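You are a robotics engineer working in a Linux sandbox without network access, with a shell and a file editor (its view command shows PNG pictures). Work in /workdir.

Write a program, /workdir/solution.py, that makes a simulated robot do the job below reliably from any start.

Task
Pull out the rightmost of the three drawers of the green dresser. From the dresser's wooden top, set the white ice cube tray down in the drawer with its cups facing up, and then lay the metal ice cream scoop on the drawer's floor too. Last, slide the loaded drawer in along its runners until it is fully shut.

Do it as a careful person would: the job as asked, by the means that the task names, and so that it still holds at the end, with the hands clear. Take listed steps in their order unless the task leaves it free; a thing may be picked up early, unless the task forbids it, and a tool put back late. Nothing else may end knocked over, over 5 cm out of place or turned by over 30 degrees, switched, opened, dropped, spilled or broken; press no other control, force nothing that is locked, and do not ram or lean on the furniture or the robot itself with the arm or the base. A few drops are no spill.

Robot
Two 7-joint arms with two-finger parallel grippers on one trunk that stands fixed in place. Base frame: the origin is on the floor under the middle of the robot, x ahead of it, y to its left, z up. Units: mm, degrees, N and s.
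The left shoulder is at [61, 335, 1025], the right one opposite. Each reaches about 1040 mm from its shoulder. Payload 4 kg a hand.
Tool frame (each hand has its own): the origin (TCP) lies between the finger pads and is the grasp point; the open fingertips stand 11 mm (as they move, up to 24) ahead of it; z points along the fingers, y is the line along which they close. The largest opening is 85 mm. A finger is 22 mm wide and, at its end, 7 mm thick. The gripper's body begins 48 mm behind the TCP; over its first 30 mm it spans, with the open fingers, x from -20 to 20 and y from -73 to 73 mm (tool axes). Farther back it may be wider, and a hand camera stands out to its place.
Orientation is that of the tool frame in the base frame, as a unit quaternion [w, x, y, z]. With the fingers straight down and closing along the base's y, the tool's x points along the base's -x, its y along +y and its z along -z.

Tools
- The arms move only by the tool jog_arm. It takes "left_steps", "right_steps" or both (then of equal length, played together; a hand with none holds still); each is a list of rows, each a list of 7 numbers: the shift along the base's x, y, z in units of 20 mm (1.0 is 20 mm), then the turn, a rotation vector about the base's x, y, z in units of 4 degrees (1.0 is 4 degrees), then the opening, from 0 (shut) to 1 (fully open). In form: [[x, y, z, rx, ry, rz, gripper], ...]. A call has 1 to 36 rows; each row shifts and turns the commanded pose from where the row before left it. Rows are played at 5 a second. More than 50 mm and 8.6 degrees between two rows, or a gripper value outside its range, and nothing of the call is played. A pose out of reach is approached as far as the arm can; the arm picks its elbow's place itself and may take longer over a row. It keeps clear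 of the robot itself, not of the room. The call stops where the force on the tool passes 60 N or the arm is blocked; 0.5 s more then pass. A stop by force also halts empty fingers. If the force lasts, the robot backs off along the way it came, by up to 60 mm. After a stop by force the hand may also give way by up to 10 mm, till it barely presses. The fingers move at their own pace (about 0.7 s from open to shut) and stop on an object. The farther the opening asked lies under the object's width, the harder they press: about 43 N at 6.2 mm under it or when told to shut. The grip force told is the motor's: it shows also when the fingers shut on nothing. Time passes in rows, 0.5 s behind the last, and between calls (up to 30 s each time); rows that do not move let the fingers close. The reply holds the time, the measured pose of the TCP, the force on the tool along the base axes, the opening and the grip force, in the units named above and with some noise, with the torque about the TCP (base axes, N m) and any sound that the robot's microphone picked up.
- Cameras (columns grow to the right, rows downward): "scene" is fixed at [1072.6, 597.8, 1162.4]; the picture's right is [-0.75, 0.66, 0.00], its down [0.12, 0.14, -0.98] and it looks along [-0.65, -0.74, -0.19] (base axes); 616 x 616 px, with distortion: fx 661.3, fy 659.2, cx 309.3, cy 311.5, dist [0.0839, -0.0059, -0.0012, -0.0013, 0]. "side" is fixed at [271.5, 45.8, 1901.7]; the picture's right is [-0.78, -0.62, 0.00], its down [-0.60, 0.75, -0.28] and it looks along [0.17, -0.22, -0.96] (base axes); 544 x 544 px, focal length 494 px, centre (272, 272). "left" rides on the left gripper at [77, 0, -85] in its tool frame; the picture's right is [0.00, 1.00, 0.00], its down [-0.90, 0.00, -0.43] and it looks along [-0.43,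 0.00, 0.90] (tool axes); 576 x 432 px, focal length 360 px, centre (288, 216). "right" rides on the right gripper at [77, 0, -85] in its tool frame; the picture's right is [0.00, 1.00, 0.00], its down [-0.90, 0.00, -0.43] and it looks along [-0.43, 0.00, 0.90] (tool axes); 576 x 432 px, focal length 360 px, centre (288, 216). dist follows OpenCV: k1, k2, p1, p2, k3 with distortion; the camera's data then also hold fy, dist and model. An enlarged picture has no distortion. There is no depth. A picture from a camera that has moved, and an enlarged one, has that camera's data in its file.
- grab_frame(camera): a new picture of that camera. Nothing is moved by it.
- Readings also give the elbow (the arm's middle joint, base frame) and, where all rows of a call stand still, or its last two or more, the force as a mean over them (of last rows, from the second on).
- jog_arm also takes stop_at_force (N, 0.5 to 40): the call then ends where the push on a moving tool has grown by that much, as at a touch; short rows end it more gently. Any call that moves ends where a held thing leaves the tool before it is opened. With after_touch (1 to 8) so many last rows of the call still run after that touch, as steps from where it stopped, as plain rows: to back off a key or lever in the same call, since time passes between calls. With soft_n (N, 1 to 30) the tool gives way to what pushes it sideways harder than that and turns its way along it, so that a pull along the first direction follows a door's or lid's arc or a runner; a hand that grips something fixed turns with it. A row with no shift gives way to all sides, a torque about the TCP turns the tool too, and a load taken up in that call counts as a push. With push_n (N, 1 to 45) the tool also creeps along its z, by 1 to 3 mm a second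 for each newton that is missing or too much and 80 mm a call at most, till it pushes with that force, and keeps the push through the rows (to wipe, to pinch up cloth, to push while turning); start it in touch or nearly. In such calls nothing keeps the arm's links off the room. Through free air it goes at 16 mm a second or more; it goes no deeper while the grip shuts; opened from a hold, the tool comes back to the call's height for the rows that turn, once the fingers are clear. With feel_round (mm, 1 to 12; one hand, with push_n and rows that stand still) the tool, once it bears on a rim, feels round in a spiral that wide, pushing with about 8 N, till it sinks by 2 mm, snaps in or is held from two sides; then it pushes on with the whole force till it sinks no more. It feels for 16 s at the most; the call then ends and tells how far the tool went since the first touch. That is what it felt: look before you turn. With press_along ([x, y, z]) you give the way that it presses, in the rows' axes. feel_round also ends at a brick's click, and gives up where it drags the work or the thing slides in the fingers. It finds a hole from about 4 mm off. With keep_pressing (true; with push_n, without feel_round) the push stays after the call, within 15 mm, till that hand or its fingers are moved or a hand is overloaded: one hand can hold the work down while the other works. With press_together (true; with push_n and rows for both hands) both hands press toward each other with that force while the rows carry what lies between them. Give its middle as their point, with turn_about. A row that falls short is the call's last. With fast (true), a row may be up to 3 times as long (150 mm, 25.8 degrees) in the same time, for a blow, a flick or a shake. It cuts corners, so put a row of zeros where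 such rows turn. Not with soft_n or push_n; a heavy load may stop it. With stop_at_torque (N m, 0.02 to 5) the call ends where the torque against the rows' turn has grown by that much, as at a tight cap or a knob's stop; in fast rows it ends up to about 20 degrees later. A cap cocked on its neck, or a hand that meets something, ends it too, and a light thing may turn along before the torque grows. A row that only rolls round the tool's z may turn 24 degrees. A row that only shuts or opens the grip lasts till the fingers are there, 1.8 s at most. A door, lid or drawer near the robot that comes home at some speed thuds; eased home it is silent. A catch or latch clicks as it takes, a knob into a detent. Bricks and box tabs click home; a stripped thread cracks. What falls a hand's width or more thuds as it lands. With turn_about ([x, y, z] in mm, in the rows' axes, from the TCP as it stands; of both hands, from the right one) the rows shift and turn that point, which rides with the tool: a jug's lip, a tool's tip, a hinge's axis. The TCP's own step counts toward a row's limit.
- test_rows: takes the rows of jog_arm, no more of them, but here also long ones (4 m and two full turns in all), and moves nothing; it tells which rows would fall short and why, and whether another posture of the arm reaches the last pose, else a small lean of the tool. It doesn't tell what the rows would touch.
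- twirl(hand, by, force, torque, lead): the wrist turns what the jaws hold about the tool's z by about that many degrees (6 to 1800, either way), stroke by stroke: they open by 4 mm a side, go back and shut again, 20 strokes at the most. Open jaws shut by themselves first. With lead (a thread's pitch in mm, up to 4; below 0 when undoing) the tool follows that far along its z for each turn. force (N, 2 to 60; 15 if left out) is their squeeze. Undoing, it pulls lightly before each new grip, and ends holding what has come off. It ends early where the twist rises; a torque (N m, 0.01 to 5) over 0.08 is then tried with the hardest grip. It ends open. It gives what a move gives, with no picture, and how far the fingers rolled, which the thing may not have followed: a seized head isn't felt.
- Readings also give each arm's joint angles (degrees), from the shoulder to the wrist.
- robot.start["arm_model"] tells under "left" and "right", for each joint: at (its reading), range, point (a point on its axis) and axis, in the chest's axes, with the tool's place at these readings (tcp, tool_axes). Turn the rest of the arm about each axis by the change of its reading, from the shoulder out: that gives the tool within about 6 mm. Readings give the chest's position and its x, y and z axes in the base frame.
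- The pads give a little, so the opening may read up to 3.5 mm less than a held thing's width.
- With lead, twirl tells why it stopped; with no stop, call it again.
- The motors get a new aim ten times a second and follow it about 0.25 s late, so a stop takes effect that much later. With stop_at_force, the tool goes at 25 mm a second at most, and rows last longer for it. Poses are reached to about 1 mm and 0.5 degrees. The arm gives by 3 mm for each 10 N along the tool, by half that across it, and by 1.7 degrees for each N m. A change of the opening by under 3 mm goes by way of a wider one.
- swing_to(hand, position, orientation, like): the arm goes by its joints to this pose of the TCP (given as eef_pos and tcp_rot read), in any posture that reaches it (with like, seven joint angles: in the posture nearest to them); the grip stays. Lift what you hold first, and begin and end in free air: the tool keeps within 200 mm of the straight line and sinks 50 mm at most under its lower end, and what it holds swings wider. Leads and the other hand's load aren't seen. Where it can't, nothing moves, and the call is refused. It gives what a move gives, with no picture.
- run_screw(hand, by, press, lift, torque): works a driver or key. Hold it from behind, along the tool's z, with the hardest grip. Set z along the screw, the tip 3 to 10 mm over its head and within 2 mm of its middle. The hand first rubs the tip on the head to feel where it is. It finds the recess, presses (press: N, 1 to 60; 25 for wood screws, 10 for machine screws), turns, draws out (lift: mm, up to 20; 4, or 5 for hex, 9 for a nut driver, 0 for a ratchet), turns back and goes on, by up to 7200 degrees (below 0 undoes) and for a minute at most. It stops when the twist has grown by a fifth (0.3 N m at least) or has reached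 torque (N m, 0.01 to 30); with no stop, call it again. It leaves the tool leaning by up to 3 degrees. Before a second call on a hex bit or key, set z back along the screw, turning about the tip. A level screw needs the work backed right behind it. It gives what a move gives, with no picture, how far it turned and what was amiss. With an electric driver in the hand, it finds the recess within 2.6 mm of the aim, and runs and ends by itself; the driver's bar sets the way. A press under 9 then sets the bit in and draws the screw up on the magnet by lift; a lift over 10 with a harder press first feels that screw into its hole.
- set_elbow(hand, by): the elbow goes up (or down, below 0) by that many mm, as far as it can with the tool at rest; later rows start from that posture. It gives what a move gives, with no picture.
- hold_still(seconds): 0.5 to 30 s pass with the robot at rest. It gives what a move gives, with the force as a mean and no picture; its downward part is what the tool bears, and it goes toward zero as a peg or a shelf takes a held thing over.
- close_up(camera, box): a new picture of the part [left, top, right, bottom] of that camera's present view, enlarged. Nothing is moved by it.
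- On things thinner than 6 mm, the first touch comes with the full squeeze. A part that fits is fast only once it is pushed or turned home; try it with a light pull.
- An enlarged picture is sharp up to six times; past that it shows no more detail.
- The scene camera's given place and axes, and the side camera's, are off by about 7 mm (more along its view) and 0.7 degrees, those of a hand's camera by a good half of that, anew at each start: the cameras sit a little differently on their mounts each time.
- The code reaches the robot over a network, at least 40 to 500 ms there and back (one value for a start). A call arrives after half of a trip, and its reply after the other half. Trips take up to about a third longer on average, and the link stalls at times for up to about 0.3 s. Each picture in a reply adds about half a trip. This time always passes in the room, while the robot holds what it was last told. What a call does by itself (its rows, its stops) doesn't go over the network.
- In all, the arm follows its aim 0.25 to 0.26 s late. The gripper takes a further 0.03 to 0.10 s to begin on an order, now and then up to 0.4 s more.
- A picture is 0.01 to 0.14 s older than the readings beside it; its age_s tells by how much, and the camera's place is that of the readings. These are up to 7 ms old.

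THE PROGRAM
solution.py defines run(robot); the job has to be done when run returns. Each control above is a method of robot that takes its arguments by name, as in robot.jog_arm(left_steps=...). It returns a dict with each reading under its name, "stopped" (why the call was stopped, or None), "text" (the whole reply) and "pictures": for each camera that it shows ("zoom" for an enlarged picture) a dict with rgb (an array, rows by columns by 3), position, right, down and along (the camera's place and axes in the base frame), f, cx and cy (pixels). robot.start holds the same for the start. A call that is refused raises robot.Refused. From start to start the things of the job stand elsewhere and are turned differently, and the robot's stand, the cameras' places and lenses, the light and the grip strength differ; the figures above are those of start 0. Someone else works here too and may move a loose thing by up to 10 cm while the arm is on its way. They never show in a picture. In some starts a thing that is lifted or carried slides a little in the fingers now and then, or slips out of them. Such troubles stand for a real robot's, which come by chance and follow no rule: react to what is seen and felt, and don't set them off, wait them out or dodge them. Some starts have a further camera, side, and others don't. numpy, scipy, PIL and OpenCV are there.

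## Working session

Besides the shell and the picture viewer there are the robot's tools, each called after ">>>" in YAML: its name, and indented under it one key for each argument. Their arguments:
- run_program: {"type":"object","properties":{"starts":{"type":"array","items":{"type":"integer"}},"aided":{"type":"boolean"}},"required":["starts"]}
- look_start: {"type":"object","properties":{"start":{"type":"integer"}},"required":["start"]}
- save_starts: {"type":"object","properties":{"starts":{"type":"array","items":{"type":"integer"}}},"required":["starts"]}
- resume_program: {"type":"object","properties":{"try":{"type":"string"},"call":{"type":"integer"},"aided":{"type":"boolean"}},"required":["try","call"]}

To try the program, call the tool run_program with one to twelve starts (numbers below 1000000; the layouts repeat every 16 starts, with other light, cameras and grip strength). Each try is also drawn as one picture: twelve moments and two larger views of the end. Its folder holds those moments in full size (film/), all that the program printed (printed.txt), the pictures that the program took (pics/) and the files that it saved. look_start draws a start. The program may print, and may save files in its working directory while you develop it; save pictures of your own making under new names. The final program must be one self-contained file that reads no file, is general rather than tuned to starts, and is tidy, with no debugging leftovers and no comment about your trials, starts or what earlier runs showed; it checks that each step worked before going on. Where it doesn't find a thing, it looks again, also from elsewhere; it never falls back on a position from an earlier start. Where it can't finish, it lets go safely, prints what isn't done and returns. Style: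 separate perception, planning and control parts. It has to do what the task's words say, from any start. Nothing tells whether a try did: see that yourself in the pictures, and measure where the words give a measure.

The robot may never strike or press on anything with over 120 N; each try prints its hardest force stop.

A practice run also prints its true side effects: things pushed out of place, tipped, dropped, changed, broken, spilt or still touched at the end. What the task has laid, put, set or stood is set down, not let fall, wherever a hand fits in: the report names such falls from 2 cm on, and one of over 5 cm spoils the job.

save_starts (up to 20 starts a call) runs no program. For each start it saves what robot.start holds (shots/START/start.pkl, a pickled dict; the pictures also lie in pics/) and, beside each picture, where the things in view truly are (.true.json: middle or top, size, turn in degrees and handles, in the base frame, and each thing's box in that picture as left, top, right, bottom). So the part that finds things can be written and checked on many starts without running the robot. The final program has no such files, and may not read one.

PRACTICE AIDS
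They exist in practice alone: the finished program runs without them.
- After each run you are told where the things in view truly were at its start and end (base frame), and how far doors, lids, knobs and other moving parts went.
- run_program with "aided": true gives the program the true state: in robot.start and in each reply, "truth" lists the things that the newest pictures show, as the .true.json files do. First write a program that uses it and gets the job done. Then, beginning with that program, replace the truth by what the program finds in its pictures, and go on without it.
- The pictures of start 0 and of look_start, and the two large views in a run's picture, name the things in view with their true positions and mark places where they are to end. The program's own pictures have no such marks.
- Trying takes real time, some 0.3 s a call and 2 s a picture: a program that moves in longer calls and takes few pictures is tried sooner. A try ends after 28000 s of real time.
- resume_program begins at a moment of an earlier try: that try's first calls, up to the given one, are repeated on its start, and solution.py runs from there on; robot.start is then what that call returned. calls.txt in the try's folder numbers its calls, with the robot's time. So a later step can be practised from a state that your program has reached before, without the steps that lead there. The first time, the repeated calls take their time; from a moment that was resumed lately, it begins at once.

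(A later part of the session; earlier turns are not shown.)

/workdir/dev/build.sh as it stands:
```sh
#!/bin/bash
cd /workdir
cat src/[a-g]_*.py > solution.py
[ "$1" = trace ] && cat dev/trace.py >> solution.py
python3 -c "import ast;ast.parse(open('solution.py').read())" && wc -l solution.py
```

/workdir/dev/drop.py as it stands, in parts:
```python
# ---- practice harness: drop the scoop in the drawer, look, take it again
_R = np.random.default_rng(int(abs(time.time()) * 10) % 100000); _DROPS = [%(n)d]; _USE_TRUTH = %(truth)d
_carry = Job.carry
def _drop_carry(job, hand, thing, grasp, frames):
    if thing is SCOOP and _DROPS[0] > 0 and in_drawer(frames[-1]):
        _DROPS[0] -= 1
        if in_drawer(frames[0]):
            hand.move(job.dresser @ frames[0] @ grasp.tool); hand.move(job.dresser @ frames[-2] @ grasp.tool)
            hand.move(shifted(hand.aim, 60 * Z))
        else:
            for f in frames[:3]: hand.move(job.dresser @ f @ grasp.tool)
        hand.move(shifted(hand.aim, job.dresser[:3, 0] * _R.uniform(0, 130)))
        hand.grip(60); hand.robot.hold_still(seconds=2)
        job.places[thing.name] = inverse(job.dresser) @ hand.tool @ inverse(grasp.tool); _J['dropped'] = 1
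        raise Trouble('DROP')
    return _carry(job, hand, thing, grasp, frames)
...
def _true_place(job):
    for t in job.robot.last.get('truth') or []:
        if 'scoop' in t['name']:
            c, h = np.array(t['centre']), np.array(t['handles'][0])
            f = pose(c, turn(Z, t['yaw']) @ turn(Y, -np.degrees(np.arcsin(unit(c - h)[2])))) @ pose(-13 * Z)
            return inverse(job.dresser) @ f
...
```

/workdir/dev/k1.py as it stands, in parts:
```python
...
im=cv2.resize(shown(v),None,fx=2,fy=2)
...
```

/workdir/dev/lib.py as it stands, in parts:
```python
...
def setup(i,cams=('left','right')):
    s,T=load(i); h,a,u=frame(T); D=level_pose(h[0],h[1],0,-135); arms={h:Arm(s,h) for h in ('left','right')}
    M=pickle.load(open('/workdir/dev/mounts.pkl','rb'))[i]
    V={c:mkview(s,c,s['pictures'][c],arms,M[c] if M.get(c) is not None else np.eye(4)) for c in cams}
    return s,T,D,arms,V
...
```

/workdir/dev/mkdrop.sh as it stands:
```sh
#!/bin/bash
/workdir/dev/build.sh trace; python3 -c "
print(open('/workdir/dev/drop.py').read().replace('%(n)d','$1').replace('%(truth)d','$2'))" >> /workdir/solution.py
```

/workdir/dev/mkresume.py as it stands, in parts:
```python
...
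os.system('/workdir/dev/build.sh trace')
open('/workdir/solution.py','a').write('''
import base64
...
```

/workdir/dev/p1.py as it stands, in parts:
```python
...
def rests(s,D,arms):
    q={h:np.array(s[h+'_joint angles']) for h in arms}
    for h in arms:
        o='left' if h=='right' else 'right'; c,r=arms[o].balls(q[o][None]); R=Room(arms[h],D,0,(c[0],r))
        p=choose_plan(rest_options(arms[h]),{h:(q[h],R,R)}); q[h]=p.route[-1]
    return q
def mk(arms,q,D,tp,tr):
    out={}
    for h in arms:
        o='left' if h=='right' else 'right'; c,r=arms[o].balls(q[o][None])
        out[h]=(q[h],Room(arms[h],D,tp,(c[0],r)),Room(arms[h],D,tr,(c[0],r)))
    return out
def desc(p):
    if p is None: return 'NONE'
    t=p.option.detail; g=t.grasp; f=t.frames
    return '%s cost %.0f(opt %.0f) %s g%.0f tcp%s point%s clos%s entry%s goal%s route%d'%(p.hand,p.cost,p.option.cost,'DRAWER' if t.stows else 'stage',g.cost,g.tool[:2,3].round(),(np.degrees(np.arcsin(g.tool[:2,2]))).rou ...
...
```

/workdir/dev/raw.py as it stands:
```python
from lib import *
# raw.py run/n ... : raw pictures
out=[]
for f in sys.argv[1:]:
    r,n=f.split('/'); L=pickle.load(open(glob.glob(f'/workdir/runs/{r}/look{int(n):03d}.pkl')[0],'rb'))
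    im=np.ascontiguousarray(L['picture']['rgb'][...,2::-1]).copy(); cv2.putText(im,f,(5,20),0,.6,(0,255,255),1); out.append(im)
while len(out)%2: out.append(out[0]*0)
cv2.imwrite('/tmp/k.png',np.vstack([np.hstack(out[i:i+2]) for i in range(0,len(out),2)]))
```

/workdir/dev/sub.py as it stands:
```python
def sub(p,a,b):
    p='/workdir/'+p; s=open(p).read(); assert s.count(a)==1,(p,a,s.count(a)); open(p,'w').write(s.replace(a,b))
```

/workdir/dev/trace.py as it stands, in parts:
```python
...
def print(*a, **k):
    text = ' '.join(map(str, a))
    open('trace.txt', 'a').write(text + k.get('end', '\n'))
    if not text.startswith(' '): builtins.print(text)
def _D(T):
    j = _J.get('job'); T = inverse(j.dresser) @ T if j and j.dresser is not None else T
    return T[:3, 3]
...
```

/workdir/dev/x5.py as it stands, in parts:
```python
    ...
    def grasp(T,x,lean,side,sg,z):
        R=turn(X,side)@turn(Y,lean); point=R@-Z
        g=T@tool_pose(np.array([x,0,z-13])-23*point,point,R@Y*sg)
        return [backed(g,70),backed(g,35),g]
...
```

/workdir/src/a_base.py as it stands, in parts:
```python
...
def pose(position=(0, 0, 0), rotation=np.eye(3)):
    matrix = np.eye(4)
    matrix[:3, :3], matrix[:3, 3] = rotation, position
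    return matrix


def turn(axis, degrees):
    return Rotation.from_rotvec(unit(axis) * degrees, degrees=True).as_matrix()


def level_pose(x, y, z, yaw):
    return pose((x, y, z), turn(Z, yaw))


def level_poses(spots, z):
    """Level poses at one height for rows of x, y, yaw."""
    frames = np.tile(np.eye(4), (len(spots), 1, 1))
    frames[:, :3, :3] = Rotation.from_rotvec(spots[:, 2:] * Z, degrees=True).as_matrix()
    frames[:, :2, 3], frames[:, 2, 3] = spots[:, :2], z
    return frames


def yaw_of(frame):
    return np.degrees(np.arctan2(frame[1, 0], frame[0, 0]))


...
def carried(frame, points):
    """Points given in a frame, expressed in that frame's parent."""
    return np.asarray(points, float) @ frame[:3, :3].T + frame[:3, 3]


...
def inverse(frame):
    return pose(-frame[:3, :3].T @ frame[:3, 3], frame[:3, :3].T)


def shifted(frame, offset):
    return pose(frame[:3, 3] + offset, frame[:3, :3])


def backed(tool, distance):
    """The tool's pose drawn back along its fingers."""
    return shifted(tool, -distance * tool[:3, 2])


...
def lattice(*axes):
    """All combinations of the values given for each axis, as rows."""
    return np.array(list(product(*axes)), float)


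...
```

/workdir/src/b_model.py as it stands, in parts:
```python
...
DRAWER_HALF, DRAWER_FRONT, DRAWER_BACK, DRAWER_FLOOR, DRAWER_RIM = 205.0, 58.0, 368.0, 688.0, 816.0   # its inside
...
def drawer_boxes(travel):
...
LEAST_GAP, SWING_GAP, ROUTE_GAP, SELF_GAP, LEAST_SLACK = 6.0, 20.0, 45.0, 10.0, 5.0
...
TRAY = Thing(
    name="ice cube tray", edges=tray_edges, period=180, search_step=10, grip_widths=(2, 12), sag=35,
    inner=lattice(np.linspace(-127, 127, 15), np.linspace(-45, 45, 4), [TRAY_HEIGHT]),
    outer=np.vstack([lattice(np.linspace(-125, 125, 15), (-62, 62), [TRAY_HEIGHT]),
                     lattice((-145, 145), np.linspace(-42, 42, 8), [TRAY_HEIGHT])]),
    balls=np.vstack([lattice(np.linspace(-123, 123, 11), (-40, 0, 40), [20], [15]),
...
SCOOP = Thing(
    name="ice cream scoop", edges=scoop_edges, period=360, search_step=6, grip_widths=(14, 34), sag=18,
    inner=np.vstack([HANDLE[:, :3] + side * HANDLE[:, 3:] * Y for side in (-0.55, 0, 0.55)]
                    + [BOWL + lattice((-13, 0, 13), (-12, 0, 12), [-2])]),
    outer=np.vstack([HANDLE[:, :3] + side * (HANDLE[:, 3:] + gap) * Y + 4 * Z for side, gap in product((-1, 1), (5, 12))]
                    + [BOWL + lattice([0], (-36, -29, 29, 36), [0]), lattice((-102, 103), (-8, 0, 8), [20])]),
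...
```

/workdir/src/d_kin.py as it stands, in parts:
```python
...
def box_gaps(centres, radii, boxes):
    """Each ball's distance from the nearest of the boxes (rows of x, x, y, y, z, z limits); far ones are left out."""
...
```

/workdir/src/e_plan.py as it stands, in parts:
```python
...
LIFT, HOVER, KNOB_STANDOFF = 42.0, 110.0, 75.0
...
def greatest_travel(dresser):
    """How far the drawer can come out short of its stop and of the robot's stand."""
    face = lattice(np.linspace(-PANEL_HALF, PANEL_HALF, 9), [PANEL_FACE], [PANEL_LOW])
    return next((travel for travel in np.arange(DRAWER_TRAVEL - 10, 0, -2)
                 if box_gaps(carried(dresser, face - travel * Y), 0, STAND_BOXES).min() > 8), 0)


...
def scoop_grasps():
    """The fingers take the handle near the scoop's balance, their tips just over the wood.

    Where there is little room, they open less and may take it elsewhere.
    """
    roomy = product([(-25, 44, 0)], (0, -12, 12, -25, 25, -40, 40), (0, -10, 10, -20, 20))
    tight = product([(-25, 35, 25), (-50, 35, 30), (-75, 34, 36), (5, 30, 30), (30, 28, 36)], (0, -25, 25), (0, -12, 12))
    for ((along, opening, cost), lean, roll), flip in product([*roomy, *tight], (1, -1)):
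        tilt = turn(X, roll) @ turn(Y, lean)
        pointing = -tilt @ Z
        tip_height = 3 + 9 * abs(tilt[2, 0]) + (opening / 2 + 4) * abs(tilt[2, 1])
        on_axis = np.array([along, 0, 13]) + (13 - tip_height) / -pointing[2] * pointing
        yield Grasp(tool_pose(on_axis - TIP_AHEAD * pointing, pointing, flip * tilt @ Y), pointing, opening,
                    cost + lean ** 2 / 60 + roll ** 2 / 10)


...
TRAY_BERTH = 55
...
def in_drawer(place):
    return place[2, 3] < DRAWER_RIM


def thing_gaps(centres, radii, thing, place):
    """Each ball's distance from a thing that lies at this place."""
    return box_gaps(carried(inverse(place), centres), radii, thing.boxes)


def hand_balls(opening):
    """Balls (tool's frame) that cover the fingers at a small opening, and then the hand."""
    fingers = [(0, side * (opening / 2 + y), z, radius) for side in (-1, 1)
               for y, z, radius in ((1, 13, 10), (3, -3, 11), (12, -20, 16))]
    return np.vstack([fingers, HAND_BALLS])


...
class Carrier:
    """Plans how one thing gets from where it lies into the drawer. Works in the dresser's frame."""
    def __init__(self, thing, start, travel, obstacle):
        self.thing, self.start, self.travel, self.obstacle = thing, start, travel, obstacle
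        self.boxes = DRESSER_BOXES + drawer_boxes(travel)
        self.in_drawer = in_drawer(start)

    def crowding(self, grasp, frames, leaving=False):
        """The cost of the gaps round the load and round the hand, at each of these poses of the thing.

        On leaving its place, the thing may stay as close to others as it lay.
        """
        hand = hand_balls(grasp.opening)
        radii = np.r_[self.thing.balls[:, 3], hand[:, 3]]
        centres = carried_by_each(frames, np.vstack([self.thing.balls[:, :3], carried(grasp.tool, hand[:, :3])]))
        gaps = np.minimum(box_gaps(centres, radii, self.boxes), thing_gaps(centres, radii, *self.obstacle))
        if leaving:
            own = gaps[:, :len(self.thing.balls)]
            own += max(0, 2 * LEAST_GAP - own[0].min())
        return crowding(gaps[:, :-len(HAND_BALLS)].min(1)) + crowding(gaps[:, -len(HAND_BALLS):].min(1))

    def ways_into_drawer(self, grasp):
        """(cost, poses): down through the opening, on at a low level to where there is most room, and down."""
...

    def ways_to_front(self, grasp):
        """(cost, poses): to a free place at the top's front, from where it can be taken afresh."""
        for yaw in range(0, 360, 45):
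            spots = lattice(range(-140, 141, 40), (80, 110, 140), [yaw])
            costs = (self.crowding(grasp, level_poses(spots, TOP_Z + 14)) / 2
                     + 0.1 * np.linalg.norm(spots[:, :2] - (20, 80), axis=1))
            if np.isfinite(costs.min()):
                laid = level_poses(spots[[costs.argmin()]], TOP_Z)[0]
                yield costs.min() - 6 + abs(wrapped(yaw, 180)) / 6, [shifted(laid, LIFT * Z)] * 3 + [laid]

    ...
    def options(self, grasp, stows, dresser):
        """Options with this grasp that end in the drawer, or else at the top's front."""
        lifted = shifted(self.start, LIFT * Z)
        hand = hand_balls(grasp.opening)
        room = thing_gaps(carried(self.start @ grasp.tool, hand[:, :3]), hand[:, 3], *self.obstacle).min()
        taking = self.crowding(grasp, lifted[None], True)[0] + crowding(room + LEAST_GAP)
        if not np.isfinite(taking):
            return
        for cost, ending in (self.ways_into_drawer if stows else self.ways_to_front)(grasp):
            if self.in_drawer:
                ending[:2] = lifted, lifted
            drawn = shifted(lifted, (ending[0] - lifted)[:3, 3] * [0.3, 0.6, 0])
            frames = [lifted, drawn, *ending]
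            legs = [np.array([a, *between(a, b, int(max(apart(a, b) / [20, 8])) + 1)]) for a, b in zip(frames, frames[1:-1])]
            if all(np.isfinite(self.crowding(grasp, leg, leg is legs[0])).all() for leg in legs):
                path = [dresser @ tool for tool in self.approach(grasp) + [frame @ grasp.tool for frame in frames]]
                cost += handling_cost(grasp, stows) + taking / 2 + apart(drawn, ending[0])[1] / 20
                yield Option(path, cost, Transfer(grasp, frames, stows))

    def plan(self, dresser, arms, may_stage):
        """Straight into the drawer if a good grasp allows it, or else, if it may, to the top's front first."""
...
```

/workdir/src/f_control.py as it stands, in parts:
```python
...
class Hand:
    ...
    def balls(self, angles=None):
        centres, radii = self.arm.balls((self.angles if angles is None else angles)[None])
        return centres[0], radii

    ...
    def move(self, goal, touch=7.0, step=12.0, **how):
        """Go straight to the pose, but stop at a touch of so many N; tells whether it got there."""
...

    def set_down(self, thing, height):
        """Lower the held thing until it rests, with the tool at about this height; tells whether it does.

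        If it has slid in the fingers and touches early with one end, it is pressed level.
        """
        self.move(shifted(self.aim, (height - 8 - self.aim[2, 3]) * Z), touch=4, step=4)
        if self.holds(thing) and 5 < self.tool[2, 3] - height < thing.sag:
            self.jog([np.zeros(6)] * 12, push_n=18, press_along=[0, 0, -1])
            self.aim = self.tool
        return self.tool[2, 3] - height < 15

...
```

>>> run_program:
  starts: [32,37,38,23]
  aided: true

```text
start 32: the program ran to its end; ended at 278 s after 110 calls; force stops 0; side effects: ice cream scoop was dropped, not set down; picture: runs/019_start32/film.png
truly, at the start (base frame, mm): right dresser drawer middle [653.0, -285.0, 736.0], slid to 0.0 (shut 0.0, open 280.0); ice cube tray middle [565.0, -425.0, 936.0], turned 133.0 degrees; ice cream scoop middle [721.0, -211.0, 933.0], turned 75.0 degrees; honey jar middle [704.0, -491.0, 1307.0], turned -135.0 degrees; lid middle [704.0, -491.0, 1351.0], turned -135.0 degrees
truly, at the end (base frame, mm): right dresser drawer middle [653.0, -285.0, 736.0], slid to -0.0 (shut 0.0, open 280.0); ice cube tray middle [624.0, -333.0, 704.0], turned 45.0 degrees; ice cream scoop middle [806.0, -200.0, 700.0], turned 120.0 degrees
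truly, parts that move: right dresser drawer slides from 0 (shut) to 280 (open) mm: 0 at the start, 0 to 266.9 on the way, -0 at the end; right dresser door turns from 0 (shut) to 100 (open) degrees: 0 at the start, 0 to 0 on the way, 0 at the end
Trouble: DROP
The ice cream scoop lies in the drawer where no hand can take it again.
The job is done.

start 37: the program ran to its end; ended at 325 s after 138 calls; force stops 0; side effects: ice cream scoop was dropped, not set down; picture: runs/019_start37/film.png
truly, at the start (base frame, mm): right dresser drawer middle [617.0, -179.0, 736.0], slid to 0.0 (shut 0.0, open 280.0); ice cube tray middle [569.0, -251.0, 936.0], turned 161.0 degrees; ice cream scoop middle [773.0, -223.0, 933.0], turned -50.0 degrees; honey jar middle [668.0, -385.0, 1307.0], turned -135.0 degrees; lid middle [668.0, -385.0, 1351.0], turned -135.0 degrees
truly, at the end (base frame, mm): right dresser drawer middle [617.0, -179.0, 736.0], slid to 0.0 (shut 0.0, open 280.0); ice cube tray middle [591.0, -230.0, 704.0], turned -135.0 degrees; ice cream scoop middle [695.0, -132.0, 700.0], turned -50.0 degrees; honey jar middle [668.0, -385.0, 1307.0], turned -135.0 degrees
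truly, parts that move: right dresser drawer slides from 0 (shut) to 280 (open) mm: 0 at the start, 0 to 272 on the way, 0 at the end; right dresser door turns from 0 (shut) to 100 (open) degrees: 0 at the start, 0 to 0 on the way, 0 at the end
Trouble: the ice cube tray is not where it was
Trouble: DROP
The ice cream scoop lies in the drawer where no hand can take it again.
The job is done.

start 38: the program ran to its end; ended at 305 s after 119 calls; force stops 0; side effects: ice cream scoop was dropped, not set down; picture: runs/019_start38/film.png
truly, at the start (base frame, mm): right dresser drawer middle [653.0, -214.0, 736.0], slid to 0.0 (shut 0.0, open 280.0); ice cube tray middle [658.0, -176.0, 936.0], turned -148.0 degrees; ice cream scoop middle [873.0, -242.0, 933.0], turned -11.0 degrees
truly, at the end (base frame, mm): right dresser drawer middle [653.0, -214.0, 736.0], slid to 0.0 (shut 0.0, open 280.0); ice cube tray middle [619.0, -268.0, 704.0], turned -135.0 degrees; ice cream scoop middle [719.0, -259.0, 718.0], turned -146.0 degrees
truly, parts that move: right dresser drawer slides from 0 (shut) to 280 (open) mm: 0 at the start, 0 to 266.9 on the way, 0 at the end; right dresser door turns from 0 (shut) to 100 (open) degrees: 0 at the start, 0 to 0 on the way, 0 at the end; sugar jar lid turns from 0 (shut) to 115 (open) degrees: -0 at the start, -0 to -0 on the way, -0 at the end
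Trouble: DROP
The ice cream scoop lies in the drawer where no hand can take it again.
The job is done.

start 23: the program ran to its end; ended at 415 s after 147 calls; force stops 0; side effects: ice cream scoop was dropped, not set down; ice cream scoop was let fall 26 cm into its place; picture: runs/019_start23/film.png
truly, at the start (base frame, mm): right dresser drawer middle [617.0, -250.0, 736.0], slid to 0.0 (shut 0.0, open 280.0); ice cube tray middle [543.0, -352.0, 936.0], turned 62.0 degrees; ice cream scoop middle [774.0, -142.0, 933.0], turned 96.0 degrees; honey jar middle [668.0, -456.0, 1307.0], turned -135.0 degrees
truly, at the end (base frame, mm): right dresser drawer middle [428.0, -60.0, 736.0], slid to 268.0 (shut 0.0, open 280.0); ice cube tray middle [395.0, -115.0, 704.0], turned 45.0 degrees; right dresser drawer top [472.0, -105.0, 688.0], turned -135.0 degrees; ice cream scoop middle [507.0, -23.0, 700.0], turned 135.0 degrees; honey jar middle [668.0, -456.0, 1307.0], turned -135.0 degrees; lid middle [668.0, -456.0, 1351.0], turned -135.0 degrees
truly, parts that move: right dresser drawer slides from 0 (shut) to 280 (open) mm: 0 at the start, 0 to 268 on the way, 268 at the end; right dresser door turns from 0 (shut) to 100 (open) degrees: 0 at the start, 0 to 0 on the way, 0 at the end; middle dresser drawer slides from 0 (shut) to 280 (open) mm: 0 at the start, 0 to 0 on the way, 0 at the end
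Trouble: DROP
Trouble: DROP
Trouble: no safe way to move the ice cube tray
Trouble: no safe way to move the ice cube tray
Trouble: no safe way to move the ice cube tray
Trouble: no safe way to move the ice cube tray
Trouble: no safe way to move the ice cube tray
Trouble: no safe way to move the ice cube tray
Trouble: no safe way to move the ice cube tray
Trouble: no safe way to move the ice cube tray
Trouble: no safe way to move the ice cube tray
Trouble: no safe way to move the ice cube tray
Not done: lay the ice cream scoop in the drawer; shut the drawer
```

```bash
cd /workdir/dev; for s in 32 37 38 23; do echo == $s; awk '/DROP/{p=1} p' ../runs/019_start$s/trace.txt | grep "truth\|PLAN\|DROP" | uniq | awk '!s[$0]++' | head -12| cut -c1-150; done; python3 - <<'E'
import re
out=[]
for s in (32,37,38,23):
    t=open(f'/workdir/runs/019_start{s}/trace.txt').read()
    for part in t.split('DROP')[1:]:
        n=re.findall(r'\[(\d+)\] picture',part); out.append(f'019_start{s}/{n[4]}')
import os; os.system('python3 raw.py '+' '.join(out))
E
```

```text
== 32
Trouble: DROP
         truth  tray [  53.  -103.   688.   179.9] tilt 0 z 704.0
         truth scoop [-168.2  -67.9  684.  -105.1] tilt 177 z 700.0 hz 701.0
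      PLAN none
         truth  tray [ 54.2 163.6 688.  179.9] tilt 0 z 704.0
         truth scoop [-168.5  198.7  684.  -105.1] tilt 177 z 700.0 hz 701.0
== 37
Trouble: DROP
         truth  tray [  54.6 -103.3  688.    -0.2] tilt 0 z 704.0
         truth scoop [-88.2 -98.5 684.   84.8] tilt 177 z 700.0 hz 701.0
      PLAN none
         truth  tray [ 55.6 168.3 688.   -0.2] tilt 0 z 704.0
         truth scoop [-87.3 173.  684.   84.8] tilt 177 z 700.0 hz 701.0
== 38
Trouble: DROP
         truth  tray [  60.2 -103.5  688.    -0.3] tilt 0 z 704.0
         truth scoop [-16.6 -38.8 681.  -11.3] tilt 18 z 718.0 hz 709.0
      PLAN none
         truth  tray [ 61.4 163.8 688.   -0.3] tilt 0 z 704.0
         truth scoop [-15.4 228.5 680.  -11.3] tilt 18 z 718.0 hz 709.0
== 23
Trouble: DROP
         truth  tray [  60.7 -103.8  688.   179.9] tilt 0 z 704.0
         truth scoop [-131.6  -75.   684.   -89.1] tilt 178 z 700.0 hz 701.0
      PLAN left cost 160 DRAWER g44 tcp[5. 3.] lean[  0. -12.] closing y entry[-131.6  -74.7  729.   -89.1] goal[-140.   -91.3  688.   -90. ]
         truth  tray [  61.4 -103.1  688.   179.9] tilt 0 z 704.0
         truth scoop [-82.8 -88.6 684.  -90.1] tilt 177 z 700.0 hz 701.0
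      PLAN none
```

View /tmp/k.png

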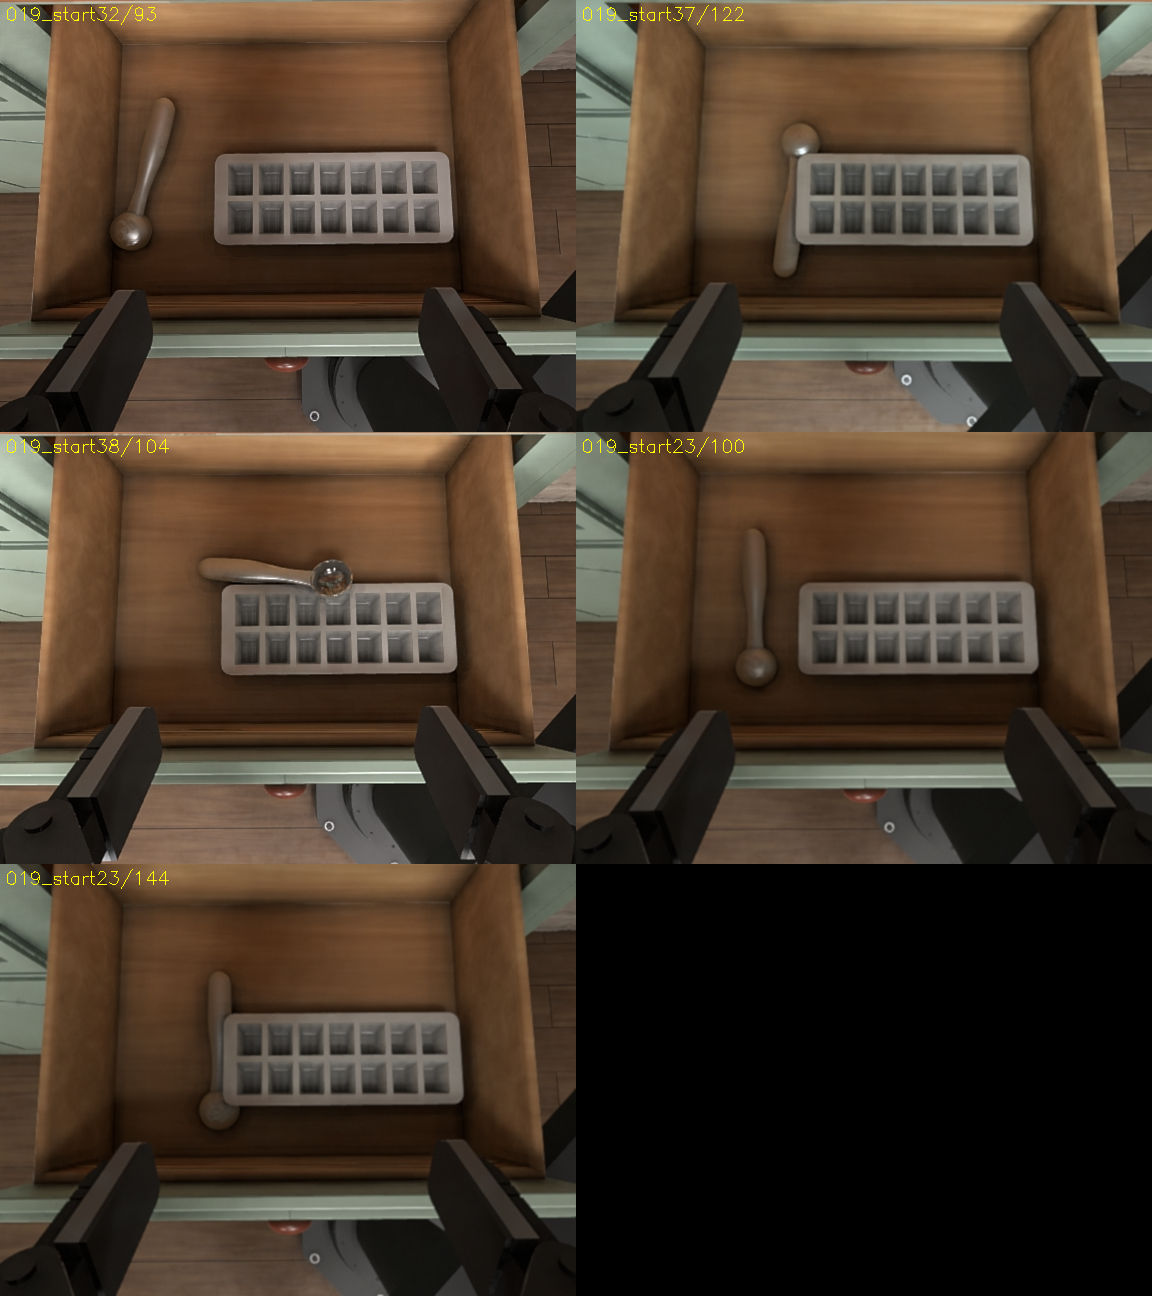

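```bash
cd /workdir/dev; grep -n "DROP" -B3 ../runs/019_start23/trace.txt | head -5 | cut -c1-140; grep -n "PLAN left cost 160" -A22 ../runs/019_start23/trace.txt | grep "\] t" | cut -c1-120; cat >> mkresume.py <<'E'
if os.environ.get('DROP'):
    n,t=os.environ['DROP'].split(','); open('/workdir/solution.py','a').write(open('/workdir/dev/drop.py').read().replace('%(n)d',n).replace('%(truth)d',t))
E
DROP=0,1 python3 mkresume.py 019_start23 100 left t
```

```text
132-  [81] t251 r [ -94.8  -80.1 1027.8] F[-0.5  0.2  0. ] w44.3  move ok off[1.2 0.3]
133-  [82] t253 r [ -91.9  -81.3 1049.5] F[ 0.7 -0.1 -0.4] w44.3  move ok off[1.8 0.3]
134-  [83] t255 r [ -92.2  -81.2 1049.2] F[-0.2  0.1  0.9] w84.9  grip 85
135:Trouble: DROP
--
159-  [106] t308 l [-78.1 -85.4 950.8] F[0.  0.1 0.1] w85.2  swing x1 dq 0.9
160-  [107] t314 l [-105.5  -82.7  821.4] F[-0.4  0.8  0.8] w85.2  move ok off[2.5 0.1]
162-         truth  tray [  60.7 -103.8  688.   179.9] tilt 0 z 704.0
163-         truth scoop [-131.6  -75.   684.   -89.1] tilt 178 z 700.0 hz 701.0
164-  [109] t319 l [-120.5  -80.6  749.2] F[0.6 0.5 0.5] w30.5  move ok off[0.7 0.1]
166-         truth  tray [  60.7 -103.8  688.   179.9] tilt 0 z 704.0
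167-         truth scoop [-131.6  -75.   684.   -89.1] tilt 178 z 700.0 hz 701.0
168-  [110] t319 l [-120.5  -80.6  749.2] F[0.6 0.5 0.5] w30.5  move ok off[0.7 0.1]
169-  [111] t322 l [-127.9  -81.   716.1] F[-0.3  0.   0.4] w30.5  move ok off[0.7 0.1]
170-  [112] t324 l [-127.9  -80.8  716.5] F[ 0.1 -0.5  0.4] w22.0  grip 0
171-  [113] t326 l [-128.   -79.8  757.7] F[ 0.  -0.4 -1.6] w22.0  move ok off[0.9 0.1]
172-  [114] t328 l [-137.5  -97.1  759.4] F[ 0.2  0.2 -0.8] w22.0  move ok off[1.3 0.2]
173-  [115] t331 l [-137.2  -97.   820.4] F[-0.2  0.4 -1.1] w22.0  move ok off[1.4 0.2]
174-  [116] t334 l [-85.9 -97.  819.1] F[ 0.4  0.4 -1.1] w22.0  move ok off[1.  0.2]
175-  [117] t336 l [-86.3 -96.9 819.4] F[-0.1  0.6 -0.8] w60.3 heard: thud grip 60
176-  [119] t341 l [-86.3 -97.  819.3] F[-0.1 -0.6 -0.4] w30.3  grip 30
177-  [120] t343 l [-86.9 -97.1 854.8] F[ 0.1 -0.5 -0.4] w30.3  move ok off[1.2 0.3]
178-  [121] t348 l [-78.2 -85.8 950.5] F[-0.4 -0.5  0.3] w30.3  move ok off[0.9 0.2]
179-  [122] t352 l [ -62.1  -87.3 1029.7] F[-0.2 -0.1  0.1] w30.3  move ok off[1.1 0.1]
180-  [123] t354 l [ -62.3  -87.4 1028.8] F[ 0.1 -0.3 -0.3] w85.1  grip 85
1463 solution.py
```

>>> resume_program:
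  try: "019_start23"
  call: 100
  aided: true

```text
start 23: the program ran to its end; ended at 410 s after 47 calls; force stops 0; side effects: none; picture: runs/020_start23/film.png
truly, at the start (base frame, mm): right dresser drawer middle [617.0, -250.0, 736.0], slid to 0.0 (shut 0.0, open 280.0); ice cube tray middle [543.0, -352.0, 936.0], turned 62.0 degrees; ice cream scoop middle [774.0, -142.0, 933.0], turned 96.0 degrees; honey jar middle [668.0, -456.0, 1307.0], turned -135.0 degrees
truly, at the end (base frame, mm): right dresser drawer middle [617.0, -250.0, 736.0], slid to -0.0 (shut 0.0, open 280.0); ice cube tray middle [588.0, -303.0, 704.0], turned 45.0 degrees; ice cream scoop middle [758.0, -215.0, 701.0], turned 135.0 degrees; honey jar middle [668.0, -456.0, 1307.0], turned -135.0 degrees; lid middle [668.0, -456.0, 1351.0], turned -135.0 degrees
truly, parts that move: right dresser drawer slides from 0 (shut) to 280 (open) mm: 0 at the start, 0 to 268.4 on the way, -0 at the end; right dresser door turns from 0 (shut) to 100 (open) degrees: 0 at the start, 0 to 0 on the way, 0 at the end; middle dresser drawer slides from 0 (shut) to 280 (open) mm: 0 at the start, 0 to 0 on the way, 0 at the end
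The job is done.
```

```bash
cd /workdir/dev; python3 - <<'E'
from sub import sub
sub('src/e_plan.py','''    tight = product([(-25, 35, 25), (-50, 35, 30), (-75, 34, 36), (5, 30, 30), (30, 28, 36)], (0, -25, 25), (0, -12, 12))
''','''    tight = product([(-25, 35, 25), (-50, 35, 30), (-78, 33, 40), (5, 30, 30), (30, 28, 36)],
                    (0, -20, 20, -40, 40), (0, -12, 12, -24, 24))
''')
sub('src/e_plan.py','''    def ways_to_front(self, grasp):''','''    def ways_within_drawer(self, grasp):
        """(cost, poses): for a thing that lies in the drawer already, low over the floor to a better place."""
        here = np.r_[self.start[:2, 3], yaw_of(self.start)]
        if self.thing is TRAY:
            spots = lattice([TRAY_BERTH], np.arange(DRAWER_FRONT + 60 - self.travel, 0, 6), [180 * round(here[2] / 180)])
        else:
            spots = here + lattice(range(-180, 181, 15), range(-90, 91, 15), range(-90, 91, 15))
        efforts = 0.1 * np.abs(spots - here).sum(1)
        costs = self.crowding(grasp, level_poses(spots, DRAWER_FLOOR)) + efforts
        for k in np.argsort(costs)[:12:4]:
            if np.isfinite(costs[k]):
                laid = level_poses(spots[[k]], DRAWER_FLOOR)[0]
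                yield costs[k], [shifted(laid, (self.lifted[2, 3] - DRAWER_FLOOR) * Z)] * 3 + [laid]

    def ways_to_front(self, grasp):''')
sub('src/e_plan.py','''        self.in_drawer = in_drawer(start)
''','''        self.in_drawer, self.lifted = in_drawer(start), shifted(start, LIFT * Z)
''')
s=open('/workdir/src/e_plan.py').read()
a=s.index('        lifted = shifted(self.start, LIFT * Z)'); b=s.index('            legs = ')
s=s[:a]+'''        hand = hand_balls(grasp.opening)
        room = thing_gaps(carried(self.start @ grasp.tool, hand[:, :3]), hand[:, 3], *self.obstacle).min()
        taking = self.crowding(grasp, self.lifted[None], True)[0] + crowding(room + LEAST_GAP)
        if not np.isfinite(taking):
            return
        ways = self.ways_within_drawer if self.in_drawer else self.ways_into_drawer if stows else self.ways_to_front
        for cost, ending in ways(grasp):
            drawn = shifted(self.lifted, (ending[0] - self.lifted)[:3, 3] * [0.3, 0.6, 0])
            frames = [self.lifted, drawn, *ending]
'''+s[b:]
open('/workdir/src/e_plan.py','w').write(s)
E
cat > p2.py <<'E'
from p1 import *
def rest(x,y,yaw,tray):
    s=np.linspace(-88,88,23); com=-10
    f=level_pose(x,y,688,yaw); P=carried(inverse(tray)@f,np.c_[s,0*s,0*s])
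    h=32.*((np.abs(P[:,0])<133)&(np.abs(P[:,1])<50)); sl=np.linspace(-.4,.4,33)
    z=(h[None]-sl[:,None]*(s-com)).max(1); k=z.argmin()
    return f@pose((0,0,z[k]-sl[k]*com),turn(Y,-np.degrees(np.arctan(sl[k])))), h.max()>0
def job(a):
    i,seed=a; s,T,D,arms,V=setup(i,()); q=rests(s,D,arms); tr=greatest_travel(D); R=np.random.default_rng(seed); out=[]
    tray=level_pose(57,-104 if tr>250 else -72,688,0)
    while len(out)<8:
        x,y,yaw=R.normal(-70,70),R.normal(-80,45),R.uniform(-180,180)
        f,on=rest(x,y,yaw,tray); B=carried(f,SCOOP.balls[:,:3])
        if box_gaps(B,SCOOP.balls[:,3],drawer_boxes(tr)).min()<0 or abs(x)>200 or y<58-tr or (on and R.random()<.8): continue
        t0=time.time(); p=Carrier(SCOOP,f,tr,(TRAY,tray)).plan(D,mk(arms,q,D,tr,tr),True)
        out.append((p is not None,on,'%d (%.0f %.0f %.0f %.0f) %s t%.0f'%(i,x,y,f[2,3]-688,yaw,desc(p)[:95],time.time()-t0)))
    return out
if __name__=='__main__':
    with mp.Pool(2) as pool: R=sum(pool.map(job,[(i,i) for i in map(int,sys.argv[1:])],1),[])
    for ok,on,t in R:
        if not ok: print('on ' if on else 'floor',t)
    for on in (0,1): print(on,sum(r[0] for r in R if r[1]==on),sum(r[1]==on for r in R))
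    print('time',np.percentile([float(r[2].split('t')[-1]) for r in R],[50,90,100]))
E
time OMP_NUM_THREADS=1 python3 p2.py 0 1 2 3 6 7 11 15
```

```text
floor 0 (-30 2 0 178) NONE t0
floor 0 (-90 -9 0 173) NONE t0
floor 2 (-93 -45 0 -81) NONE t0
on  2 (-47 -62 32 -65) NONE t2
floor 2 (-101 13 0 -179) NONE t0
on  2 (10 -44 32 119) NONE t2
floor 3 (109 -13 0 -7) NONE t0
on  7 (-102 -125 24 -178) NONE t6
floor 15 (-2 -33 0 179) NONE t0
floor 15 (-87 -105 0 -87) NONE t0
0 31 38
1 23 26
time [1. 1. 6.]
real	0m32.859s
user	0m58.022s
sys	0m0.822s
```

```bash
cd /workdir/dev; python3 - <<'E'
from sub import sub
sub('dev/drop.py','''            hand.move(shifted(hand.aim, 60 * Z))
''','''            hand.move(backed(hand.aim, 70))
''')
sub('dev/drop.py','''_R.uniform(0, 130)))''','''(_R.uniform(-110, 30) - _D(hand.aim)[0])))''')
sub('dev/drop.py','''            f = pose(c,''','''            if abs(c[2] - 700.5) < 1.5: return inverse(job.dresser) @ level_pose(*c[:2], 688, t['yaw'])
            f = pose(c,''')
E
./mkdrop.sh 5 1
```

```text
1476 solution.py
```

>>> run_program:
  starts: [32,37,38,34,41,45]
  aided: true

```text
start 32: the program ran to its end; ended at 362 s after 145 calls; force stops 0; side effects: ice cream scoop was dropped, not set down; picture: runs/021_start32/film.png
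truly, at the start (base frame, mm): right dresser drawer middle [653.0, -285.0, 736.0], slid to 0.0 (shut 0.0, open 280.0); ice cube tray middle [565.0, -425.0, 936.0], turned 133.0 degrees; ice cream scoop middle [721.0, -211.0, 933.0], turned 75.0 degrees; honey jar middle [704.0, -491.0, 1307.0], turned -135.0 degrees; lid middle [704.0, -491.0, 1351.0], turned -135.0 degrees
truly, at the end (base frame, mm): right dresser drawer middle [653.0, -285.0, 736.0], slid to 0.0 (shut 0.0, open 280.0); ice cube tray middle [624.0, -333.0, 704.0], turned 45.0 degrees; ice cream scoop middle [802.0, -203.0, 700.0], turned 115.0 degrees
truly, parts that move: right dresser drawer slides from 0 (shut) to 280 (open) mm: 0 at the start, 0 to 266.8 on the way, 0 at the end; right dresser door turns from 0 (shut) to 100 (open) degrees: 0 at the start, 0 to 0 on the way, 0 at the end
Trouble: the ice cube tray is not where it was
Trouble: DROP
Trouble: the fingers missed the ice cream scoop
The ice cream scoop lies in the drawer where no hand can take it again.
The job is done.

start 37: the program ran to its end; ended at 346 s after 143 calls; force stops 0; side effects: ice cream scoop was dropped, not set down; picture: runs/021_start37/film.png
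truly, at the start (base frame, mm): right dresser drawer middle [617.0, -179.0, 736.0], slid to 0.0 (shut 0.0, open 280.0); ice cube tray middle [569.0, -251.0, 936.0], turned 161.0 degrees; ice cream scoop middle [773.0, -223.0, 933.0], turned -50.0 degrees; honey jar middle [668.0, -385.0, 1307.0], turned -135.0 degrees; lid middle [668.0, -385.0, 1351.0], turned -135.0 degrees
truly, at the end (base frame, mm): right dresser drawer middle [617.0, -179.0, 736.0], slid to 0.0 (shut 0.0, open 280.0); ice cube tray middle [593.0, -228.0, 704.0], turned -135.0 degrees; ice cream scoop middle [731.0, -274.0, 700.0], turned -1.0 degrees; honey jar middle [668.0, -385.0, 1307.0], turned -135.0 degrees
truly, parts that move: right dresser drawer slides from 0 (shut) to 280 (open) mm: 0 at the start, 0 to 272 on the way, 0 at the end; right dresser door turns from 0 (shut) to 100 (open) degrees: 0 at the start, 0 to 0 on the way, 0 at the end
Trouble: the ice cube tray is not where it was
Trouble: DROP
The ice cream scoop lies in the drawer where no hand can take it again.
The job is done.

start 38: the program ran to its end; ended at 679 s after 278 calls; force stops 0; side effects: none; picture: runs/021_start38/film.png
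truly, at the start (base frame, mm): right dresser drawer middle [653.0, -214.0, 736.0], slid to 0.0 (shut 0.0, open 280.0); ice cube tray middle [658.0, -176.0, 936.0], turned -148.0 degrees; ice cream scoop middle [873.0, -242.0, 933.0], turned -11.0 degrees
truly, at the end (base frame, mm): right dresser drawer middle [653.0, -214.0, 736.0], slid to 0.0 (shut 0.0, open 280.0); ice cube tray middle [621.0, -271.0, 704.0], turned -136.0 degrees; ice cream scoop middle [762.0, -138.0, 701.0], turned 104.0 degrees
truly, parts that move: right dresser drawer slides from 0 (shut) to 280 (open) mm: 0 at the start, 0 to 267.8 on the way, 0 at the end; right dresser door turns from 0 (shut) to 100 (open) degrees: 0 at the start, 0 to 0 on the way, 0 at the end; sugar jar lid turns from 0 (shut) to 115 (open) degrees: -0 at the start, -0 to -0 on the way, -0 at the end
Trouble: DROP
Trouble: DROP
Trouble: DROP
Trouble: DROP
Trouble: DROP
The job is done.

start 34: the program ran to its end; ended at 501 s after 195 calls; force stops 0; side effects: none; picture: runs/021_start34/film.png
truly, at the start (base frame, mm): right dresser drawer middle [582.0, -214.0, 736.0], slid to 0.0 (shut 0.0, open 280.0); ice cube tray middle [583.0, -281.0, 936.0], turned 44.0 degrees; ice cream scoop middle [617.0, -40.0, 933.0], turned -146.0 degrees; honey jar middle [633.0, -421.0, 1307.0], turned -135.0 degrees; lid middle [633.0, -421.0, 1351.0], turned -135.0 degrees
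truly, at the end (base frame, mm): right dresser drawer middle [582.0, -214.0, 736.0], slid to 0.0 (shut 0.0, open 280.0); ice cube tray middle [548.0, -258.0, 704.0], turned 46.0 degrees; ice cream scoop middle [592.0, -210.0, 731.0], turned -108.0 degrees; honey jar middle [633.0, -421.0, 1307.0], turned -135.0 degrees; lid middle [633.0, -421.0, 1351.0], turned -135.0 degrees
truly, parts that move: right dresser drawer slides from 0 (shut) to 280 (open) mm: 0 at the start, 0 to 225.3 on the way, 0 at the end; right dresser door turns from 0 (shut) to 100 (open) degrees: 0 at the start, 0 to 0 on the way, 0 at the end; middle dresser drawer slides from 0 (shut) to 280 (open) mm: 0 at the start, 0 to 0 on the way, 0 at the end
Trouble: DROP
Trouble: DROP
The ice cream scoop lies in the drawer where no hand can take it again.
The job is done.

start 41: the program ran to its end; ended at 454 s after 176 calls; force stops 0; side effects: ice cream scoop was dropped, not set down; picture: runs/021_start41/film.png
truly, at the start (base frame, mm): right dresser drawer middle [653.0, -285.0, 736.0], slid to 0.0 (shut 0.0, open 280.0); ice cube tray middle [708.0, -415.0, 936.0], turned -116.0 degrees; ice cream scoop middle [841.0, -39.0, 933.0], turned -161.0 degrees; honey jar middle [704.0, -491.0, 1307.0], turned -135.0 degrees; lid middle [704.0, -491.0, 1351.0], turned -135.0 degrees
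truly, at the end (base frame, mm): right dresser drawer middle [653.0, -285.0, 736.0], slid to 0.0 (shut 0.0, open 280.0); ice cube tray middle [625.0, -332.0, 704.0], turned -135.0 degrees; ice cream scoop middle [683.0, -404.0, 718.0], turned 174.0 degrees
truly, parts that move: right dresser drawer slides from 0 (shut) to 280 (open) mm: 0 at the start, 0 to 265.4 on the way, 0 at the end; right dresser door turns from 0 (shut) to 100 (open) degrees: 0 at the start, 0 to 0 on the way, 0 at the end; sugar jar lid turns from 0 (shut) to 115 (open) degrees: -0 at the start, -0 to -0 on the way, -0 at the end; sugar jar clip turns from 0 (shut) to 80 (open) degrees: -0 at the start, -0 to -0 on the way, -0 at the end; middle dresser drawer slides from 0 (shut) to 280 (open) mm: 0 at the start, 0 to 0 on the way, 0 at the end
Trouble: the ice cube tray is not where it was
Trouble: DROP
The ice cream scoop lies in the drawer where no hand can take it again.
The job is done.

start 45: the program ran to its end; ended at 377 s after 153 calls; force stops 0; side effects: ice cream scoop was dropped, not set down; picture: runs/021_start45/film.png
truly, at the start (base frame, mm): right dresser drawer middle [653.0, -214.0, 736.0], slid to 0.0 (shut 0.0, open 280.0); ice cube tray middle [674.0, -324.0, 936.0], turned 122.0 degrees; ice cream scoop middle [863.0, 93.0, 933.0], turned 151.0 degrees; honey jar middle [704.0, -421.0, 1307.0], turned -135.0 degrees; lid middle [704.0, -421.0, 1351.0], turned -135.0 degrees
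truly, at the end (base frame, mm): right dresser drawer middle [653.0, -214.0, 736.0], slid to 0.0 (shut 0.0, open 280.0); ice cube tray middle [626.0, -263.0, 704.0], turned 45.0 degrees; ice cream scoop middle [738.0, -389.0, 700.0], turned -141.0 degrees
truly, parts that move: right dresser drawer slides from 0 (shut) to 280 (open) mm: 0 at the start, 0 to 266 on the way, 0 at the end; right dresser door turns from 0 (shut) to 100 (open) degrees: 0 at the start, 0 to 0 on the way, 0 at the end; sugar jar lid turns from 0 (shut) to 115 (open) degrees: -0 at the start, -0 to -0 on the way, -0 at the end; middle dresser drawer slides from 0 (shut) to 280 (open) mm: 0 at the start, 0 to 0 on the way, 0 at the end
Trouble: the ice cream scoop slipped out of the fingers
Trouble: DROP
The ice cream scoop lies in the drawer where no hand can take it again.
The job is done.
```

```bash
cd /workdir/dev; cat > dr.py <<'E'
import re,sys,glob,os
out=[]
for d in sorted(glob.glob('/workdir/runs/'+sys.argv[1]+'*')):
    t=open(d+'/trace.txt').read(); print('==',d[14:])
    for part in t.split('Trouble: DROP')[1:]:
        n=re.findall(r'\[(\d+)\] picture',part); out.append(f'{d[14:]}/{n[4]}')
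        L=part.split('\n'); seen=[]
        for l in L:
            if ('truth scoop' in l and not seen) or 'PLAN' in l or 'Trouble' in l or l.endswith('grip 0') and 'w4' not in l or 'set_down' in l: seen.append(l); print(re.sub(r'stopped in.*lies|\s+',' ',l)[:130])
os.system('python3 raw.py '+' '.join(out)); 
import cv2; im=cv2.imread('/tmp/k.png'); T=[im[r:r+432,c:c+576][0:330,40:540] for r in range(0,im.shape[0],432) for c in (0,576)][:len(out)]
import numpy as np
while len(T)%3: T.append(T[0]*0)
cv2.imwrite('/tmp/k.png',np.vstack([np.hstack(T[i:i+3]) for i in range(0,len(T),3)]))
E
python3 dr.py 021
```

```text
== 021_start32
 truth scoop [-155.5 -73.6 684. -108.1] tilt 177 z 700.0 hz 701.0
 PLAN left cost 307 DRAWER g94 tcp[30. 8.] lean[ 0. -24.] closing y entry[-140.5 -58.6 730. -108.1] goal[-140.5 -58.6 688. -108.1]
 [119] t291 l [-158.7 -103.3 724.5] F[-0.1 -0.1 8.4] w11.4 grip 0
Trouble: the fingers missed the ice cream scoop
 PLAN none
== 021_start34
 truth scoop [ -5. -69.1 710. 34. ] tilt 22 z 732.0 hz 733.0
 PLAN right cost 109 DRAWER g12 tcp[-21. -3.] lean[-12. 10.] closing y entry[-140.2 -54.3 761. 64. ] goal[-140.2 -54.3 688. 64. ]
 [147] t373 r [-19.5 -82.9 751.6] F[ 0. -0.3 0.1] w27.7 grip 0
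 truth scoop [ -9.2 -70.5 714. 27. ] tilt 6 z 731.0 hz 732.0
 PLAN none (cpu 6)
== 021_start37
 truth scoop [-12.8 27.1 684. 133.8] tilt 177 z 700.0 hz 701.0
 PLAN none
== 021_start38
 truth scoop [ 18.4 -115.3 704. -83.3] tilt 9 z 727.0 hz 730.0
 PLAN left cost 206 DRAWER g46 tcp[-18. 4.] lean[-20. -11.] closing y entry[-146.7 -99.4 756. -68.3] goal[-146.7 -99.4 688. -68.3]
 [112] t295 l [ 20.6 -98.7 749.5] F[-0.5 -0.7 -0.2] w26.7 grip 0
 truth scoop [-124.4 -121.8 684. -73.3] tilt 177 z 700.0 hz 701.0
 PLAN left cost 95 DRAWER g12 tcp[-21. 3.] lean[-12. -10.] closing y entry[-139.4 -91.8 730. -88.3] goal[-139.4 -91.8 688. -88.3]
 [145] t373 l [-126.5 -100.2 718.3] F[-0.5 -0.7 0.3] w27.3 grip 0
 truth scoop [-133.6 -111.1 687. -100.3] tilt 1 z 701.0 hz 701.0
 PLAN left cost 79 DRAWER g12 tcp[-21. 3.] lean[-12. -10.] closing y entry[-133.6 -96.1 730. -70.3] goal[-133.6 -96.1 688. -70.3]
 [175] t436 l [-126.3 -90.2 719.5] F[-0.9 -0.6 -0.1] w27.7 grip 0
 truth scoop [ -97.5 -114.8 687. -71.3] tilt 1 z 701.0 hz 701.0
 PLAN right cost 160 DRAWER g30 tcp[-50. 0.] lean[0. 0.] closing y entry[-127.5 -99.8 730. -101.3] goal[-127.5 -99.8 688. -101.3]
 [210] t509 r [-112.5 -66.6 713.5] F[0.8 0.7 1.1] w27.0 grip 0
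 truth scoop [ -26.8 -110.9 703. -92.3] tilt 10 z 727.0 hz 731.0
 PLAN left cost 78 DRAWER g2 tcp[-22. 0.] lean[-12. 0.] closing y entry[-131.8 -94.7 756.1 -122.3] goal[-131.8 -94.7 688. -122.3]
 [246] t594 l [-27. -89.7 744.2] F[-0.2 -0.3 2. ] w27.5 grip 0
 [250] t606 l [-119.8 -75.1 716.1] F[ 0.5 -1.1 0.6] w27.5   on the row's lin set_down True high 0.7
== 021_start41
 truth scoop [ 63.7 -10.8 682. -50.9] tilt 15 z 718.0 hz 709.0
 PLAN none
== 021_start45
 truth scoop [ 63.4 67.2 685. -6.1] tilt 179 z 700.0 hz 701.0
 PLAN none
```

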